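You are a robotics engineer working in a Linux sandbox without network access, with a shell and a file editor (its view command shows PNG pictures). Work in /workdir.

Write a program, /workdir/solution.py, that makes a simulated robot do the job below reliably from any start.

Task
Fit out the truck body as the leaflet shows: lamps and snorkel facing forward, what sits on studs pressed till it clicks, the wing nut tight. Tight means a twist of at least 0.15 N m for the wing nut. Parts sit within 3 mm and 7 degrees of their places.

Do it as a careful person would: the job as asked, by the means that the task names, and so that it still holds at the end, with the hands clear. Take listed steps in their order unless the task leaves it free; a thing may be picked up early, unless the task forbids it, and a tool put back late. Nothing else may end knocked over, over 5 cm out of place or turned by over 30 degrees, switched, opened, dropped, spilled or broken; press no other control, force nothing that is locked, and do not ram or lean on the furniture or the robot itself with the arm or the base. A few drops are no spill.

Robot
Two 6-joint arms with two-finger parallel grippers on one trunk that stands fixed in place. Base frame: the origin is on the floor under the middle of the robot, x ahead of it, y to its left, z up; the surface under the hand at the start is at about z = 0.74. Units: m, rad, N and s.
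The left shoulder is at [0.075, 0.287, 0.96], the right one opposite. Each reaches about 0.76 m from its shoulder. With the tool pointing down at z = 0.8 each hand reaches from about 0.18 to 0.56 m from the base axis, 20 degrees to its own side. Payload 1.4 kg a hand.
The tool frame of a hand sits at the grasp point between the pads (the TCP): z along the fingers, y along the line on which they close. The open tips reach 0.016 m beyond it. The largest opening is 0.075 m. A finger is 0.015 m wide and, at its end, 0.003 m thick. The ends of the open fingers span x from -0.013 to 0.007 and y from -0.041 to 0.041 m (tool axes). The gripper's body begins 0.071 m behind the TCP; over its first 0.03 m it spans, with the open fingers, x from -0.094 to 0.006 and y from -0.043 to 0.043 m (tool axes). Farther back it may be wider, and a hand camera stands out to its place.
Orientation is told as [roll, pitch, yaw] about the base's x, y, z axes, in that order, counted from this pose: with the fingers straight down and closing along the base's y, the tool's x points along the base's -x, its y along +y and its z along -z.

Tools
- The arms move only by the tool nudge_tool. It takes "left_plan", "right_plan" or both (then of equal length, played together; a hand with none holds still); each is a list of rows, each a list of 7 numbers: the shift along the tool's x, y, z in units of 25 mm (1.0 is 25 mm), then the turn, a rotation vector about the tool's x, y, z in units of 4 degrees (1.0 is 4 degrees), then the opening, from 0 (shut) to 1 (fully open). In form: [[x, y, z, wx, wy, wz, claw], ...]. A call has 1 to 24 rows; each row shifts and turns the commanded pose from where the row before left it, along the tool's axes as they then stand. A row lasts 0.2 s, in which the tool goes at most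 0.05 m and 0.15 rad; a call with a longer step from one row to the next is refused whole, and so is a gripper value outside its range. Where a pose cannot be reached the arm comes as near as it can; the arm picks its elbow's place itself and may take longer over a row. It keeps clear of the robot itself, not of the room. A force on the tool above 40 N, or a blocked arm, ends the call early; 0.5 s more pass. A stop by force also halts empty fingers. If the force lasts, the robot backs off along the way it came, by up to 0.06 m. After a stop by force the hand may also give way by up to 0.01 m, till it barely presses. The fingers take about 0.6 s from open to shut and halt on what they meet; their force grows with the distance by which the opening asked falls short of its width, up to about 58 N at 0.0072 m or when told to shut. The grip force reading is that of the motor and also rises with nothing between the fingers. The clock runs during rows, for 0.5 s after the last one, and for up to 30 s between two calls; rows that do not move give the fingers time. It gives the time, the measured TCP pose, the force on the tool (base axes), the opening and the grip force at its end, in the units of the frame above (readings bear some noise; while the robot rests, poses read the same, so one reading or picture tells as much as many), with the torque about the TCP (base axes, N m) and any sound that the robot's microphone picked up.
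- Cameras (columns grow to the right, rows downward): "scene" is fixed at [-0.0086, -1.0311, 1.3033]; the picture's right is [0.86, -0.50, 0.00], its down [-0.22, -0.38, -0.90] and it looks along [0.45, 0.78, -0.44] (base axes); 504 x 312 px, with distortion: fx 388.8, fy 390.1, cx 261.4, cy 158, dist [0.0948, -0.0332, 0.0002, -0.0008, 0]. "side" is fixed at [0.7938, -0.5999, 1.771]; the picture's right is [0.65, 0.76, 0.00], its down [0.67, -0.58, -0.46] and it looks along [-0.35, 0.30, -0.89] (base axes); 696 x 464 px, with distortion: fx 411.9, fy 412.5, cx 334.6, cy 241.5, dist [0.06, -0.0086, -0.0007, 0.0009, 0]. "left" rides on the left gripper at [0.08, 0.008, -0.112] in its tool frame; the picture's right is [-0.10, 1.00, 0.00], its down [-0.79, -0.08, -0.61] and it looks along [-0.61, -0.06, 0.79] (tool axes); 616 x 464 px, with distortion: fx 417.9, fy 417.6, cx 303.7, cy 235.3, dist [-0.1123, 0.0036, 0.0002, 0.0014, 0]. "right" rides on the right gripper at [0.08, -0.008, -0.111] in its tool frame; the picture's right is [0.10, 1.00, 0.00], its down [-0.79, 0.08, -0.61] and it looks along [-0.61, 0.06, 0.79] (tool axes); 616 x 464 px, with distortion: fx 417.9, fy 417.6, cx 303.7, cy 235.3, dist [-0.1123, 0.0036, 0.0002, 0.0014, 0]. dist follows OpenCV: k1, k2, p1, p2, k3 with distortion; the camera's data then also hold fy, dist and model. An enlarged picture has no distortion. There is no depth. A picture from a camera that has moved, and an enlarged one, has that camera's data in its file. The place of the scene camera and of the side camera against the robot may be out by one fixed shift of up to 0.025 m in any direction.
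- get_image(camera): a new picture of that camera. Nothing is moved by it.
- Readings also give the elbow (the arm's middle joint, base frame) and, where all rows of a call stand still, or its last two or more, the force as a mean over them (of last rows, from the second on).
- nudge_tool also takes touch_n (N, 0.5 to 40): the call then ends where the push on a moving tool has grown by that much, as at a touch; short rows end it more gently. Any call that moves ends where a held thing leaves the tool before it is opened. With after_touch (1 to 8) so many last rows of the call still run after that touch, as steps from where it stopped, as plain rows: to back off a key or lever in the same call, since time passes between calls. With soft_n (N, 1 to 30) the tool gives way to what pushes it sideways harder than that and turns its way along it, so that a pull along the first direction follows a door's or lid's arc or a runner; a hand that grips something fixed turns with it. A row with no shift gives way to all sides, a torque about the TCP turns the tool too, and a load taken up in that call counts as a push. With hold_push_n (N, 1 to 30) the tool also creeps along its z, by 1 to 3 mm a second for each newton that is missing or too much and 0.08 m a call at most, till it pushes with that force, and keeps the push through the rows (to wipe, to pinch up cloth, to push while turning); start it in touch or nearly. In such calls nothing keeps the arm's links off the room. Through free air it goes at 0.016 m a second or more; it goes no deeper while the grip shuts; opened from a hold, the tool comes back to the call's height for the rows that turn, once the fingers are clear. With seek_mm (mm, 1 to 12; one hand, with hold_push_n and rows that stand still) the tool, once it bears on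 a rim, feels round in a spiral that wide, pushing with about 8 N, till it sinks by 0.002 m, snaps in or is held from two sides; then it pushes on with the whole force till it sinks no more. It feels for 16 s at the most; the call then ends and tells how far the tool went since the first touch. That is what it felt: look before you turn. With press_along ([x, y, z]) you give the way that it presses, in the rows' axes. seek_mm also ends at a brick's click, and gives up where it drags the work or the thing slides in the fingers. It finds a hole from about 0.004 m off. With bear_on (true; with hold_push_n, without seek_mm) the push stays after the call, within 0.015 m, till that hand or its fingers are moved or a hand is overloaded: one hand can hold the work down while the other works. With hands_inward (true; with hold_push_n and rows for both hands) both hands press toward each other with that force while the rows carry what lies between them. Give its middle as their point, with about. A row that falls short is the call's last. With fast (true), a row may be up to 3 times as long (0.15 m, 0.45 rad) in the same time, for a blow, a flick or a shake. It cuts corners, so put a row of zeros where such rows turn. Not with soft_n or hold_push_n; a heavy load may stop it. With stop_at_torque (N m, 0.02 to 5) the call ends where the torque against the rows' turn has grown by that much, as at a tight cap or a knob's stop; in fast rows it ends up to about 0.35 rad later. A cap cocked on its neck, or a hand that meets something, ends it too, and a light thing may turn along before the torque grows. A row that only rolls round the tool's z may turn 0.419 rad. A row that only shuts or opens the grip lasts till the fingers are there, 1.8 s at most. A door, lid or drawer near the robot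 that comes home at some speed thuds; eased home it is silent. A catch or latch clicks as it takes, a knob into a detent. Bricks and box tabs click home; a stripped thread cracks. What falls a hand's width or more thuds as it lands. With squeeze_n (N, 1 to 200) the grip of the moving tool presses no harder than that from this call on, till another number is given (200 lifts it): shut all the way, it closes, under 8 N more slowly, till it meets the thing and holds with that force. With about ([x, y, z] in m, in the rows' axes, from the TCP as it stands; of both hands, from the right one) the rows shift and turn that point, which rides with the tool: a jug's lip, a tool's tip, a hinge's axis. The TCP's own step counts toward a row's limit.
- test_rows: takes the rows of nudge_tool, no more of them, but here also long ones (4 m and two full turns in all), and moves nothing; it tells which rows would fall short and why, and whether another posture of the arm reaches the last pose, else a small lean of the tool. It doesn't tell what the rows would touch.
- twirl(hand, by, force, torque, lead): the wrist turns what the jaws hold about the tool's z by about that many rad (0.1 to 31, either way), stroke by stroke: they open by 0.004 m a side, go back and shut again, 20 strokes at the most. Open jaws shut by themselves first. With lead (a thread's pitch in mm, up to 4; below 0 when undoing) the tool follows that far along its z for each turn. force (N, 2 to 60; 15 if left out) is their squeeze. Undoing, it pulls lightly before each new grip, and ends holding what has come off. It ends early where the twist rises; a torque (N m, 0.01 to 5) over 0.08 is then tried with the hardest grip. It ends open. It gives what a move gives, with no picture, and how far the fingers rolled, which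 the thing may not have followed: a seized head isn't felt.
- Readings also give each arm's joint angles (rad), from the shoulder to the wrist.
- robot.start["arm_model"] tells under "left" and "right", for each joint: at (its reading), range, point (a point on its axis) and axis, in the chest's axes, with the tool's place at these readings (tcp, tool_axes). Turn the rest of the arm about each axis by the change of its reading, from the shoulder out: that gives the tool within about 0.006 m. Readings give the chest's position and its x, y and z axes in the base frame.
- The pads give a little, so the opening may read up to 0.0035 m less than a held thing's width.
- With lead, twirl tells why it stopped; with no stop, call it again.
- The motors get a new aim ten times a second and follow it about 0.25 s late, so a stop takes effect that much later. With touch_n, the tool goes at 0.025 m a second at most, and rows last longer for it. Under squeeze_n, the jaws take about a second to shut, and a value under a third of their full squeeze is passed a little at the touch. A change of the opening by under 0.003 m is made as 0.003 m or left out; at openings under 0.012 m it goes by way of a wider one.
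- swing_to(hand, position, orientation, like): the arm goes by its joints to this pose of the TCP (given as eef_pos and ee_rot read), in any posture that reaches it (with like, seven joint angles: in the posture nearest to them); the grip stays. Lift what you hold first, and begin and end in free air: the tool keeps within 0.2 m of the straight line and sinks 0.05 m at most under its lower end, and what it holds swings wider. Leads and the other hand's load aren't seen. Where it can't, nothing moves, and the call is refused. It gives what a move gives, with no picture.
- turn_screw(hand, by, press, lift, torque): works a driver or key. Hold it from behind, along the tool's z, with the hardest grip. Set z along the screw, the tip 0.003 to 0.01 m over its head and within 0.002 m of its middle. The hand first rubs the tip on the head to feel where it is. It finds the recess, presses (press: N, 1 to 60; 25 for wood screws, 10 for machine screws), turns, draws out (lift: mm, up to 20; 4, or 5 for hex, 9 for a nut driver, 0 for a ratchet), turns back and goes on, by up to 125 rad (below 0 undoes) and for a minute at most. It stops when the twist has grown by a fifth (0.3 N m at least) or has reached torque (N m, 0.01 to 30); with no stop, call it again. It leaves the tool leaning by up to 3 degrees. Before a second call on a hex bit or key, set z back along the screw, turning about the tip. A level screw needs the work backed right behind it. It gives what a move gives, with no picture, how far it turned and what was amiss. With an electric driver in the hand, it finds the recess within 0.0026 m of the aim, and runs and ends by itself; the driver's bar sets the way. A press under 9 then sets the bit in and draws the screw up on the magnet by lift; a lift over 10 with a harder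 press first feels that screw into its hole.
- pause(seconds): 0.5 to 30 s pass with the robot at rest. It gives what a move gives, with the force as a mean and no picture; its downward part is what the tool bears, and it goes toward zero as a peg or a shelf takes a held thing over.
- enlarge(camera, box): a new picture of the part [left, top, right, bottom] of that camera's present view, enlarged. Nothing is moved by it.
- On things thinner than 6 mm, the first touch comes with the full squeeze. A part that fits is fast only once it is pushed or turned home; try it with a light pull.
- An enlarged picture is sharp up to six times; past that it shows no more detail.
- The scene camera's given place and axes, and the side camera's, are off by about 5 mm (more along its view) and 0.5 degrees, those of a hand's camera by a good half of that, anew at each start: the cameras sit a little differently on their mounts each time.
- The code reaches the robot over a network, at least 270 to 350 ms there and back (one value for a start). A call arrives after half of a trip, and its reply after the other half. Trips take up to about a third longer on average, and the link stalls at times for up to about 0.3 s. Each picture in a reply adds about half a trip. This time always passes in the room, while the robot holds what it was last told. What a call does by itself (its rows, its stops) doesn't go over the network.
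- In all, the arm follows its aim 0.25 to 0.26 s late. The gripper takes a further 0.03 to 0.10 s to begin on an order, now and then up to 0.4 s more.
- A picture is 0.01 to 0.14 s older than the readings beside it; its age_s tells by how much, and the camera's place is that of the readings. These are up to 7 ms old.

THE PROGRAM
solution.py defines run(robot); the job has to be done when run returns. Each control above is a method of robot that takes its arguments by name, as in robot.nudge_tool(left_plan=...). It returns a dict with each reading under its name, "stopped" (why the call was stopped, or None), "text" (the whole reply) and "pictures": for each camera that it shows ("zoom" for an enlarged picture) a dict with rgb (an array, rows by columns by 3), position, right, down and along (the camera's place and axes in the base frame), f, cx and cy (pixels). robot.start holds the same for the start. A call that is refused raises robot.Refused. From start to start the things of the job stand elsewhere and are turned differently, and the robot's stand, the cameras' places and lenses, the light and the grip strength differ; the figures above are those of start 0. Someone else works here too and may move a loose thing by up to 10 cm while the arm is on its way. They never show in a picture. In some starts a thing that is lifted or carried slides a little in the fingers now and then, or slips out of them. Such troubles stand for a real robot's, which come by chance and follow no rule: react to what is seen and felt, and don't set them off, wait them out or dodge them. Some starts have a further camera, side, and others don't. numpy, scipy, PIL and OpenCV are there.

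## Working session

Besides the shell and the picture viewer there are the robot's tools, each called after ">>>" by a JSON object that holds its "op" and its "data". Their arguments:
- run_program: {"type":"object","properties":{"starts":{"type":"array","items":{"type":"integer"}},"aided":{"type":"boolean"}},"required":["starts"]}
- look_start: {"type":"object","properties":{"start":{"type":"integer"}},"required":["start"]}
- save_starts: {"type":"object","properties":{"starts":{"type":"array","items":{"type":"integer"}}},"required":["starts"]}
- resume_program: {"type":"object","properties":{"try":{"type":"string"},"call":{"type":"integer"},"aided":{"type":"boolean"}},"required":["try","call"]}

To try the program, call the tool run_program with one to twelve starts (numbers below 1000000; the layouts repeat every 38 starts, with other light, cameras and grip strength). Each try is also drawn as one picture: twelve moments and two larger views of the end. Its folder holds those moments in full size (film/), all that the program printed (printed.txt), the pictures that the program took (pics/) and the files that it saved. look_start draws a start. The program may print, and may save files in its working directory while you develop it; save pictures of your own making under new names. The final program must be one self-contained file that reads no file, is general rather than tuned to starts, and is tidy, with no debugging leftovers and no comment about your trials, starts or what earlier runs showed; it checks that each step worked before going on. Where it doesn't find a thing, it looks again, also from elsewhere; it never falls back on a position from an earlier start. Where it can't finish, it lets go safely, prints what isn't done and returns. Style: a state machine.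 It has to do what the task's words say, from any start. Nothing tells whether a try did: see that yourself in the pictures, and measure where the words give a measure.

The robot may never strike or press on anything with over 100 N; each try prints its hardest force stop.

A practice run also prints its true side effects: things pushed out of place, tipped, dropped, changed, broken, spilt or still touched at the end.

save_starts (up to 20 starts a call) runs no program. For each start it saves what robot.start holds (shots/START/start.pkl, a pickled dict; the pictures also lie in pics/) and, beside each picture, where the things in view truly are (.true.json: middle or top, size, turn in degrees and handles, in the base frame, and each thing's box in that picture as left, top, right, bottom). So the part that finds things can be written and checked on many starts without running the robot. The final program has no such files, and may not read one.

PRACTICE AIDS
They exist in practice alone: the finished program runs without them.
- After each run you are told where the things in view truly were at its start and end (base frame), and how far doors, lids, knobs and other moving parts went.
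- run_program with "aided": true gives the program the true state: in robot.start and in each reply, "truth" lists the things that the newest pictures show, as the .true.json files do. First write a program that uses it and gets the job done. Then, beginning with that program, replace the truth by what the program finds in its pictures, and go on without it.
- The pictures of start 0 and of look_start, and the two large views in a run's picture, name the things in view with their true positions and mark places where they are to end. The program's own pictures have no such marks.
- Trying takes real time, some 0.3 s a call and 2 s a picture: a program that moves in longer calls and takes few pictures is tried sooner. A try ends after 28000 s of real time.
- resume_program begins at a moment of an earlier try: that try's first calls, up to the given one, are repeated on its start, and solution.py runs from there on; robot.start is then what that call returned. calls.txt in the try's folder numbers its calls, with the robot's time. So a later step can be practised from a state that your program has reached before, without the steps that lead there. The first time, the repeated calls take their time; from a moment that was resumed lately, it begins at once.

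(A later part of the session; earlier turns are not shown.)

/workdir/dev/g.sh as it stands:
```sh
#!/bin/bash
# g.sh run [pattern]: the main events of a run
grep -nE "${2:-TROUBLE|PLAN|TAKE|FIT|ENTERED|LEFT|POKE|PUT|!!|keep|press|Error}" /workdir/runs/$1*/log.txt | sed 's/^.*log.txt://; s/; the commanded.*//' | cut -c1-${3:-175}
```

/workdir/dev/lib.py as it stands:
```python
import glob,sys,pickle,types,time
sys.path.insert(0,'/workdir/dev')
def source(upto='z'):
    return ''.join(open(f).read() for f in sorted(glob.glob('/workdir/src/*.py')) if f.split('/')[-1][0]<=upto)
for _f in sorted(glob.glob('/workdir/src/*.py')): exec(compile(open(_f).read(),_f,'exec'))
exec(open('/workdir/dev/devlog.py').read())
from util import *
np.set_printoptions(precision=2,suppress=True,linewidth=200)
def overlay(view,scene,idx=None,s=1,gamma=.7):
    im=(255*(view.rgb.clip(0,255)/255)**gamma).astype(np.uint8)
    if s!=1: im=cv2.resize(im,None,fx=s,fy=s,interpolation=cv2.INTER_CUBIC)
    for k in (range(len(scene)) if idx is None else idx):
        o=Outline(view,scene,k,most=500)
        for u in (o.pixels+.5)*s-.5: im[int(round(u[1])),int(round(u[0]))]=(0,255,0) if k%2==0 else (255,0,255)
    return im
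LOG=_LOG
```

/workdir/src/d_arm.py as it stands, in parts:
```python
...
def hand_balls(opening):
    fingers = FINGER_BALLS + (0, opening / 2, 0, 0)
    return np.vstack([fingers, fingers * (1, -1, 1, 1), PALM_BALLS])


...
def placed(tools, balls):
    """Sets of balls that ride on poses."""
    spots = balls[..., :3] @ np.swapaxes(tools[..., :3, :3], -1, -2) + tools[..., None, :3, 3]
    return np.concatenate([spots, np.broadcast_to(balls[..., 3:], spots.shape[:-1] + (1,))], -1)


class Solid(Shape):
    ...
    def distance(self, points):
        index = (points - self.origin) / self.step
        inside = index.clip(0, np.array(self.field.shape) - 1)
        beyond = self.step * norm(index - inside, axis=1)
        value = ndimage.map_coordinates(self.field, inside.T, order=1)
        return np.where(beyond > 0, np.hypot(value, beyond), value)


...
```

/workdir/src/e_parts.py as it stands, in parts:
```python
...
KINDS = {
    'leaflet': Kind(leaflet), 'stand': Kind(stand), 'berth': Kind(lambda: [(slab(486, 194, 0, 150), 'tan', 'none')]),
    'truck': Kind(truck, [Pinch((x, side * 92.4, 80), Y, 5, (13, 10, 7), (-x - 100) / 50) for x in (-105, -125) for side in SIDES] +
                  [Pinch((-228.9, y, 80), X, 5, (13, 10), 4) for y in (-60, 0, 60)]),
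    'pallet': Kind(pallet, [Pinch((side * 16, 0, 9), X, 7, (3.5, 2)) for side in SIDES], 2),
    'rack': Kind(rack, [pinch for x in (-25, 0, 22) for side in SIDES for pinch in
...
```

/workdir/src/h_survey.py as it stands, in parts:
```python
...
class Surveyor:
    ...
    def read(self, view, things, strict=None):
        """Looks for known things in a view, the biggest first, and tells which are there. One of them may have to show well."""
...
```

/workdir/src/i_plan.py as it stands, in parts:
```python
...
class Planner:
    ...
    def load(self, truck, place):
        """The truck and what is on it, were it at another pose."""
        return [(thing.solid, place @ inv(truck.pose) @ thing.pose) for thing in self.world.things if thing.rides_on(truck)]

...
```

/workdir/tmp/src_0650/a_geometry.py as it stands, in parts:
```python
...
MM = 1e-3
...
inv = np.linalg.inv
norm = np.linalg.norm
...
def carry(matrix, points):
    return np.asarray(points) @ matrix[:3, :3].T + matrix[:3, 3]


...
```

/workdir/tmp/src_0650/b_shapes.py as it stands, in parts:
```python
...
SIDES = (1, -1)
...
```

```bash
cd /workdir; cat > tmp/t.py <<'EOF'
exec(open('/workdir/dev/lib.py').read())
zs=np.arange(-58,10,4.)
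back=np.interp(zs,[-60,16],[-94,-6.2])
for f in sorted(glob.glob('/workdir/runs/04[56]*/v*.pk')):
    d=pickle.load(open(f,'rb'))
    if not d['hand']: continue
    T,w=d['arms'][d['hand']]
    if T[2,3]>.95: continue
    b=MM*np.array([(x,s*(w/MM/2+t),z) for x,z in zip(back,zs) for s in SIDES for t in (0,2.4)]);B=carry(T,b);h=placed(T,hand_balls(w))
    for name,S,P in [(t[1],KINDS[t[1]].solid,t[2]) for t in d['things'] if t[3]!='held']:
        if norm(carry(P,S.middle)-T[:3,3])>S.radius+.13: continue
        c=S.distance(carry(inv(P),B));k=c.argmin();c0=(S.distance(carry(inv(P),h[:,:3]))-h[:,3]).min()
        if c[k]<.0015 and b[k,2]<-.003: print(f[14:-3],name,f'{c[k]/MM:.1f} (old {c0/MM:.1f}) at',(b[k]/MM).round(),round(w*1000))
EOF
python tmp/t.py
```

```text
046_start0/v073_366_right bull bar 1.5 (old 6.9) at [-32.  37.  -6.] 70
046_start0/v193_1237_left truck -0.2 (old 0.4) at [-73.  17. -42.] 29
046_start0/v224_1405_left truck -1.9 (old 10.7) at [-50. -25. -22.] 50
046_start0/v225_1410_left truck -1.4 (old 11.3) at [-50. -27. -22.] 50
046_start0/v268_1679_left truck -1.6 (old 10.5) at [-64.  30. -34.] 56
046_start13/v131_736_right truck 0.3 (old 12.2) at [-55.  -8. -26.] 11
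046_start13/v135_785_right truck 0.8 (old 13.1) at [-50.  -5. -22.] 11
046_start13/v137_821_right truck 1.2 (old 13.2) at [-50.  -8. -22.] 11
046_start13/v140_863_right truck -0.4 (old 10.1) at [-45.   5. -18.] 11
046_start21/v155_825_right truck -3.2 (old 10.3) at [-69. -17. -38.] 29
046_start21/v158_857_right truck -3.0 (old 8.3) at [-59. -17. -30.] 29
046_start21/v159_861_right truck -5.6 (old 6.6) at [-59. -17. -30.] 29
```

```bash
cd /workdir; P="TROUBLE|BERTH|TAKE|FIT|ENTERED|LEFT|POKE|PUT|!!|press|Error|SCREW|adrift|seated"; dev/g.sh 046_start13 "$P" 130 | cut -d: -f2-; echo; dev/g.sh 046_start21 "$P" 130 | cut -d: -f2-
```

```text
 363.5 BERTH [0.45 -0.14] [0.45 -0.14] []
 363.5 TAKE snorkel right (0, 0, 42) [1 0 0] lean 19.91 q [-0.42 0.54 2.22 0.63 1.68 -0.36]
 419.9 PUT snorkel [0.25 -0.60 0.75] lean 17.78
 426.3   !! nudge_tool stopped in row 24 (right hand): the held thing left the tool
 426.3 TROUBLE put_down the right arm was stopped
 490.2 BERTH [0.45 -0.14] [0.45 -0.14] []
 490.2 TAKE snorkel right (0, 0, 22) [1 0 0] lean 2.19 q [-0.74 0.86 1.43 0.79 1.55 1.27]
 554.6 PUT snorkel [0.39 -0.54 0.75] lean 3.03
 570.7 TAKE snorkel right (0, 0, 22) [1 0 0] lean 46.89 q [-0.96 0.66 1.97 0.40 0.75 -1.62]
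 610.5 PUT snorkel [0.23 -0.60 0.74] lean 44.64
 637.4 TAKE snorkel right (0, 0, 22) [0.00 1 0] lean 1.56 q [-1.14 0.57 1.93 0.57 1.59 0.38]
 667.7 FIT snorkel right lean 0.81 q [0.40 0.27 1.99 0.83 1.60 -1.25]
 875.4 TROUBLE fit the right arm does not get where it should
 879.0 PUT snorkel [0.31 -0.45 0.74] lean 0.73
 893.2   adrift [5.38 -8.20 -27.34 -10.52 -27.18 -4.78]
 910.9 BERTH [0.45 -0.14] [0.45 -0.14] []
 910.9 TAKE snorkel right (0, 0, 22) [0.00 1 0] lean 1.51 q [-0.32 0.30 2.40 0.38 1.60 -1.62]
 959.7   adrift [4.59 8.58 0.90 89.22 6.48 10.51]
 964.9 TROUBLE fetch the snorkel is not where it was
 971.8 BERTH [0.44 -0.14] [0.44 -0.14] ['case']
 971.8 TAKE case right [-0.10 -0.49 22.94] [0.38 -0.90 -0.21] lean 14.39 q [0.28 0.28 2.50 0.52 1.70 0.49]
1030.8 TROUBLE fetch the case is not where it was
1043.2 BERTH [0.44 -0.14] [0.44 -0.14] []
1043.2 TAKE snorkel right (0, 0, 22) [1 0 0] lean 10.87 q [-0.37 0.57 2.07 0.62 1.65 -0.39]
1099.5 PUT snorkel [0.22 -0.61 0.75] lean 9.69
1119.8 TAKE snorkel right (0, 0, 22) [1 0 0] lean 49.05 q [-0.72 0.55 2.20 0.39 2.43 1.57]
1154.8 PUT snorkel [0.29 -0.38 0.74] lean 44.79
1178.0 TAKE snorkel right (0, 0, 22) [-0.71 0.71 0] lean 8.03 q [-0.57 0.31 2.44 0.40 1.47 0.99]
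1201.7 TROUBLE fetch the fingers missed the snorkel
1207.1 BERTH [0.44 -0.14] [0.44 -0.14] []
1207.1 TAKE snorkel right (0, 0, 63) [0 1 0] lean 0.72 q [-0.15 0.16 2.39 0.54 1.59 -0.94]
1268.2 FIT snorkel right lean 0.35 q [0.39 0.18 1.95 0.95 1.59 -1.24]
1678.5   press 24.00 F [-1.40 0.70 29.30] clicks 0
1680.2   press 32.40 F [-2.80 -0.40 36.30] clicks 0
1683.2   seated? 0.35 12.47 2.06
1687.3 TROUBLE fit the snorkel did not go into its place
1691.6 PUT snorkel [0.32 -0.45 0.74] lean 0.60
1723.8 BERTH [0.44 -0.14] [0.44 -0.14] []
1723.8 TAKE snorkel right (0, 0, 22) [0.00 1 0] lean 0.64 q [-0.33 0.29 2.41 0.37 1.59 -1.75]
1761.0   adrift [-2.50 -15.89 -37.37 11.27 24.68 10.81]
1766.0   adrift [-4.00 -30.50 -23.17 48.54 25.37 -5.65]
1777.3   !! nudge_tool stopped in row 4 (right hand): the force on the tool passed its limit at 40 N (the readings are from a
1777.3 TROUBLE fetch the right arm was stopped
1781.1 BERTH [0.44 -0.14] [0.44 -0.14] []
1781.1 TAKE snorkel right (0, 0, 63) [0 1 0] lean 4.21 q [-0.30 0.23 2.27 0.63 1.56 -1.73]
1811.1   adrift [-5.52 -23.20 -22.96 24.26 -0.58 -7.94]
1815.5   adrift [-3.15 -22.52 -19.15 19.83 13.77 -0.22]
1826.4 TROUBLE fetch the fingers missed the snorkel

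 396.8 BERTH [0.62 -0.02] [0.62 -0.02] []
 396.8 TAKE snorkel left (0, 0, 42) [1 0 0] lean 40.42 q [-1.07 1.31 0.70 0.36 1.37 -0.30]
 453.9 TROUBLE fetch the fingers missed the snorkel
 459.4 BERTH [0.62 -0.02] [0.48 0.04] ['board', 'lamp', 'fuel can', 'board', 'cooler', 'pallet']
 459.4 TAKE board left (0, 0, 5) [0 1 0] lean 0.72 q [-0.80 0.86 1.42 0.76 1.60 1.13]
 503.1 PUT board [0.28 0.52 0.74] lean 1.11
 527.8 TAKE lamp right (2.5, 0, 18.6) [0 1 0] lean 22.31 q [0.35 0.77 1.65 0.48 1.26 -0.95]
 562.8 PUT lamp [0.27 -0.48 0.75] lean 24.01
 585.3 TAKE fuel can left (0, 0, 31) [0 1 0] lean 7.51 q [-0.62 0.60 1.89 0.54 1.48 1.72]
 609.3 PUT fuel can [0.27 0.08 0.74] lean 8.13
 638.7 TAKE board left (0, 0, 5) [0 1 0] lean 0.55 q [-0.76 1.05 1.05 0.94 1.60 1.17]
 673.3 PUT board [0.37 0.43 0.74] lean 1.40
 697.9 TAKE cooler left (0, 0, 28) [0 1 0] lean 29.76 q [0.04 0.74 1.67 0.19 1.86 0.47]
 728.6 PUT cooler [0.31 -0.22 0.74] lean 29.52
 756.3 TAKE pallet left (16, 0, 9) [1 0 0] lean 15.28 q [-0.65 0.80 1.55 0.44 1.53 -0.29]
 778.8 PUT pallet [0.37 0.61 0.74] lean 15.08
 805.5 TAKE truck right (-125, 92.4, 80) [0 1 0] lean 14.95 q [0.34 0.92 1.09 1.01 1.33 -1.15]
 834.2 TROUBLE tow the right arm does not get where it should
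 834.2 BERTH [0.62 -0.02] [0.48 0.04] []
 834.2 TAKE truck right (-105, 92.4, 80) [0 1 0] lean 29.96 q [0.30 0.84 1.26 0.81 1.09 -1.16]
 915.0 BERTH [0.48 0.04] [0.48 0.04] []
 915.0 TAKE snorkel right (0, 0, 22) [1 0 0] lean 18.22 q [0.12 0.56 2.02 0.35 1.81 0.83]
 960.5 PUT snorkel [0.40 -0.32 0.75] lean 18.27
 974.7 TAKE snorkel left (0, 0, 42) [1 0 0] lean 47.76 q [-1.13 1.19 1.02 0.00 1.48 -0.15]
1017.6 TROUBLE fetch the fingers missed the snorkel
1022.6 BERTH [0.48 0.04] [0.48 0.04] []
1022.6 TAKE snorkel left (0, 0, 42) [1 0 0] lean 47.76 q [-1.13 1.20 1.00 0.01 1.48 -0.16]
1057.2 TROUBLE fetch the fingers missed the snorkel
1062.2 BERTH [0.48 0.04] [0.48 0.04] []
1062.2 TAKE snorkel right (0, 0, 42) [1 0 0] lean 40.25 q [0.29 0.41 2.42 0.05 2.23 1.12]
1116.6 PUT snorkel [0.33 -0.48 0.74] lean 53.57
1142.8 TAKE snorkel right (0, 0, 22) [0.71 0.71 0] lean 7.01 q [-0.38 0.47 2.18 0.46 1.69 -1.76]
1177.5 TROUBLE fetch the fingers missed the snorkel
1182.3 BERTH [0.48 0.04] [0.48 0.04] []
1182.3 TAKE snorkel right (0, 0, 22) [0.00 1 0] lean 7.08 q [-0.60 0.52 2.03 0.46 1.62 0.37]
1245.5 PUT snorkel [0.32 -0.00 0.74] lean 7.27
1277.3 TAKE snorkel left (0, 0, 42) [0.71 0.71 0] lean 29.93 q [-0.80 0.44 2.10 0.09 1.94 0.60]
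1328.3 TROUBLE fetch the fingers missed the snorkel
1333.3 BERTH [0.48 0.04] [0.48 0.04] []
1333.3 TAKE snorkel left (0, 0, 42) [0.71 0.71 0] lean 30.01 q [-0.80 0.43 2.12 0.07 1.93 0.59]
1366.5 TROUBLE fetch the fingers missed the snorkel
```

```bash
cd /workdir; P="TROUBLE|BERTH|TAKE|FIT|ENTERED|LEFT|POKE|PUT|!!|press|Error|SCREW|adrift|seated"; dev/g.sh 046_start7 "$P" 130 | cut -d: -f2-; grep seated runs/046_start0/log.txt
```

```text
 249.4 BERTH [0.56 -0.01] [0.56 -0.01] []
 249.4 TAKE snorkel right (0, 0, 42) [1 0 0] lean 40.69 q [0.65 0.63 2.05 0.01 2.09 0.80]
 295.1 PUT snorkel [0.29 -0.48 0.74] lean 51.62
 318.8 TAKE snorkel right (0, 0, 22) [-0.71 0.71 0] lean 14.34 q [-0.95 0.44 2.31 0.40 1.30 1.53]
 351.7 FIT snorkel right lean 14.77 q [0.61 0.76 1.33 1.03 1.79 -1.72]
 383.4   !! nudge_tool None ['heard: snap']
 383.4   press 20.08 F [-2.95 -3.55 20.87] clicks 1
 386.2 ENTERED snorkel 0
 391.4 LEFT snorkel True True [0.98 -0.68 3.44 -1.01 0.15 -0.46] TRUE [8.1, 0.9, -1.5] c [0.477, -0.102, 0.864] yaw -94.0 tilt
 391.4 TAKE winch right (0, 0, 18) [0 1 0] lean 41.26 q [-0.49 0.46 2.39 -0.12 0.95 -0.93]
 420.8 PUT winch [0.30 -0.47 0.74] lean 42.88
 448.1 TAKE winch right (0, 0, 18) [0 1 0] lean 0.38 q [-0.74 0.43 2.26 0.46 1.55 1.70]
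 466.5 FIT winch right lean 0.12 q [0.03 1.01 1.05 1.09 1.54 1.64]
 491.7   !! nudge_tool None ['heard: snap']
 491.7   press 20.53 F [-3 0.30 22] clicks 1
 494.5 ENTERED winch 0
 499.9 LEFT winch True True [-1.03 -0.56 1.47 -0.29 -0.49 -0.90] TRUE [8.8, -0.9, -0.4] c [0.548, -0.237, 0.79] yaw -95.0 tilt
 499.9 TAKE bull bar left [-0.91 1.90 73.34] [0.94 -0.34 0.01] lean 48.00 q [-0.07 1.17 0.79 0.36 1.73 0.09]
 526.2 TROUBLE fetch the bull bar is not where it was
 711.8 BERTH [0.56 -0.01] [0.56 -0.01] []
 711.8 TAKE bull bar right (0, 0, 40.5) [0 0 1] lean 6.97 q [-0.81 0.62 1.97 0.60 1.43 -0.34]
 772.2 PUT bull bar [0.33 -0.45 0.75] lean 5.44
 788.4 TAKE bull bar right (0, 62, 19) [0 1 0] lean 43.58 q [-0.88 0.38 2.60 -0.43 1.05 -0.67]
 815.4 TROUBLE fetch the fingers missed the bull bar
 820.4 BERTH [0.56 -0.01] [0.56 -0.01] []
 820.4 TAKE bull bar right (0, 62, 52) [0 1 0] lean 36.34 q [-0.92 0.33 2.60 -0.24 1.10 -0.75]
 852.7 PUT bull bar [0.36 -0.39 0.74] lean 44.87
 884.2 TROUBLE put_down the bull bar is not where it was
 891.4 BERTH [0.56 -0.01] [0.56 -0.01] []
 891.4 TAKE bull bar right (0, 0, 40.5) [0 0 1] lean 6.20 q [-0.17 0.71 1.80 0.67 1.64 0.32]
 938.3 PUT bull bar [0.35 -0.42 0.75] lean 6.34
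 953.6 TAKE bull bar right (0, -62, 19) [0 1 0] lean 43.66 q [-0.12 0.29 2.71 -0.14 2.26 1.10]
 979.5 TROUBLE fetch the fingers missed the bull bar
 984.7 BERTH [0.56 -0.01] [0.56 -0.01] []
 984.7 TAKE bull bar right (0, -62, 52) [0 1 0] lean 34.68 q [0.01 0.55 2.13 0.34 2.14 1.31]
1015.7 PUT bull bar [0.28 -0.44 0.74] lean 58.30
1044.7 TAKE bull bar right (0, 0, 72.1) [1 0 0] lean 14.79 q [-0.58 0.14 2.36 0.45 1.70 0.60]
1075.5 FIT bull bar right lean 14.70 q [0.11 0.89 1.03 0.98 1.59 0.14]
1097.0   !! nudge_tool None ['heard: snap']
1099.0   press 20.57 F [-1 -1.20 22.40] clicks 0
1101.8   seated? 0.91 1.35 0.39
1101.8 ENTERED bull bar 0
1108.1 LEFT bull bar True False [-0.17 -2.65 2.98 0.27 0.11 0.49] TRUE [12.0, -0.2, -2.8] c [0.549, -0.237, 0.814] yaw -94.0 t
1108.1 POKE bull bar right lean 10.32
1127.7   press 19.74 F [-3.59 -0.99 22.64] clicks 0
1132.8 LEFT bull bar True False [-0.26 -0.08 0.87 0.15 1.27 0.30] TRUE [9.4, 0.6, -0.6] c [0.549, -0.237, 0.814] yaw -94.0 til
1132.8 POKE bull bar right lean 11.08
1158.5   press 18.77 F [-3.62 -0.35 20.13] clicks 0
1163.5 LEFT bull bar True False [0.57 -0.05 1.83 -0.69 -2.29 -0.26] TRUE [8.7, -0.8, -1.6] c [0.549, -0.237, 0.814] yaw -94.0
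1163.5 POKE bull bar right lean 9.61
1177.8   press 21.97 F [-2.50 -1.10 24.30] clicks 0
1182.8 LEFT bull bar True False [0.76 -0.29 1.37 0.35 -2.09 0.43] TRUE [9.6, -0.6, -1.1] c [0.549, -0.237, 0.814] yaw -94.0 t
1182.8 POKE bull bar right lean 10.57
1204.0   press 21.56 F [-1.80 -0.50 23.60] clicks 0
1209.0 TROUBLE check the bull bar did not click
1209.0 BERTH [0.56 -0.01] [0.56 -0.01] []
1209.0 TAKE bull bar right (0, 0, 72.1) [1 0 0] lean 15.45 q [0.11 0.87 1.08 0.94 1.57 0.14]
1240.5 FIT bull bar right lean 15.66 q [0.10 0.87 1.08 0.93 1.55 0.15]
1243.5   adrift [-8.22 -17.40 -42.85 32.83 11.42 -6.09]
1243.5 TROUBLE fit the truck is not where it was
1247.8 PUT bull bar [0.34 -0.39 0.74] lean 16.44
1258.8   adrift [-42.34 6.66 6.95 -99.38 50.68 219]
1264.1   adrift [-44.30 77.18 61.49 -230 67.35 261]
1265.7   adrift [-54.24 66.71 64.36 -221 60.96 249]
1267.3   adrift [-53.05 66.97 64.57 -222 62.76 249]
1268.9   adrift [-52.00 71.01 60.15 -218 64.08 247]
1268.9 TROUBLE recover the right arm does not get where it should
1268.9 PUT bull bar [0.33 -0.45 0.74] lean 16.44
1271.2   !! nudge_tool stopped in row 1 (right hand): the held thing left the tool
1271.2 TROUBLE recover the right arm was stopped
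1452.9 TROUBLE choose the truck was not found
 536.3   seated? 3.63 2.14 1.15
 556.7   seated? 3.47 2.23 0.23
 597.7   seated? 3.40 1.41 1.05
 784.8   seated? 2.48 2.03 2.41
 825.0   seated? 3.73 1.22 7.21
 862.6   seated? 3.52 2.24 1.47
 887.3   seated? 3.00 4.13 1.13
 909.6   seated? 5.28 5.48 0.89
 926.4   seated? 1.76 1.51 2.08
```

```bash
cd /workdir && wc -l src/*.py && ls dev runs | head -120
```

```text
   192 src/a_geometry.py
   213 src/b_shapes.py
   378 src/c_vision.py
   169 src/d_arm.py
   194 src/e_parts.py
   353 src/f_world.py
   249 src/g_motion.py
   281 src/h_survey.py
   301 src/i_plan.py
   301 src/j_hands.py
   193 src/k_job.py
  2824 total
dev:
ba.py
chk.py
data.py
devlog.py
dry.py
e10.py
e11.py
e12.py
e13.py
e14.py
e20.py
e21.py
e5.py
e6.py
e7.py
e8.py
e9.py
ed.py
errfit.py
exp1.py
exp2.py
exp3.py
exp4.py
fixedcal.py
g.sh
h_close.py
h_drag.py
h_group.py
h_self.py
h_self2.py
init0.py
k0.py
lay.py
lib.py
mk_fingers.py
mk_layouts.py
near.py
reach.py
run_ba.py
sh.py
show.py
survey.py
survey2.py
survey3.py
survey4.py
t1.py
t10.py
t11.py
t12.py
t13.py
t14.py
t15.py
t16.py
t17.py
t18.py
t19.py
t2.py
t20.py
t21.py
t22.py
t23.py
t3.py
t4.py
t5.py
t6.py
t7.py
t8.py
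t9.py
top.py
tri.py
util.py

runs:
003_start0
004_start5
005_start0
006_start0
007_start1
007_start13
007_start21
008_start0
009_start0
010_start0
010_start7
011_start2
012_start0
012_start5
013_start0
014_start0
015_start0
016_start0
016_start6
017_start1
017_start14
017_start26
017_start34
018_start14
019_start14
020_start14
021_start14
022_start14
023_start14
024_start14
025_start14
026_start14
027_start14
028_start14
029_start14
030_start14
031_start14
032_start19
032_start2
033_start19
034_start19
035_start19
036_start19
037_start19
037_start2
038_start19
```

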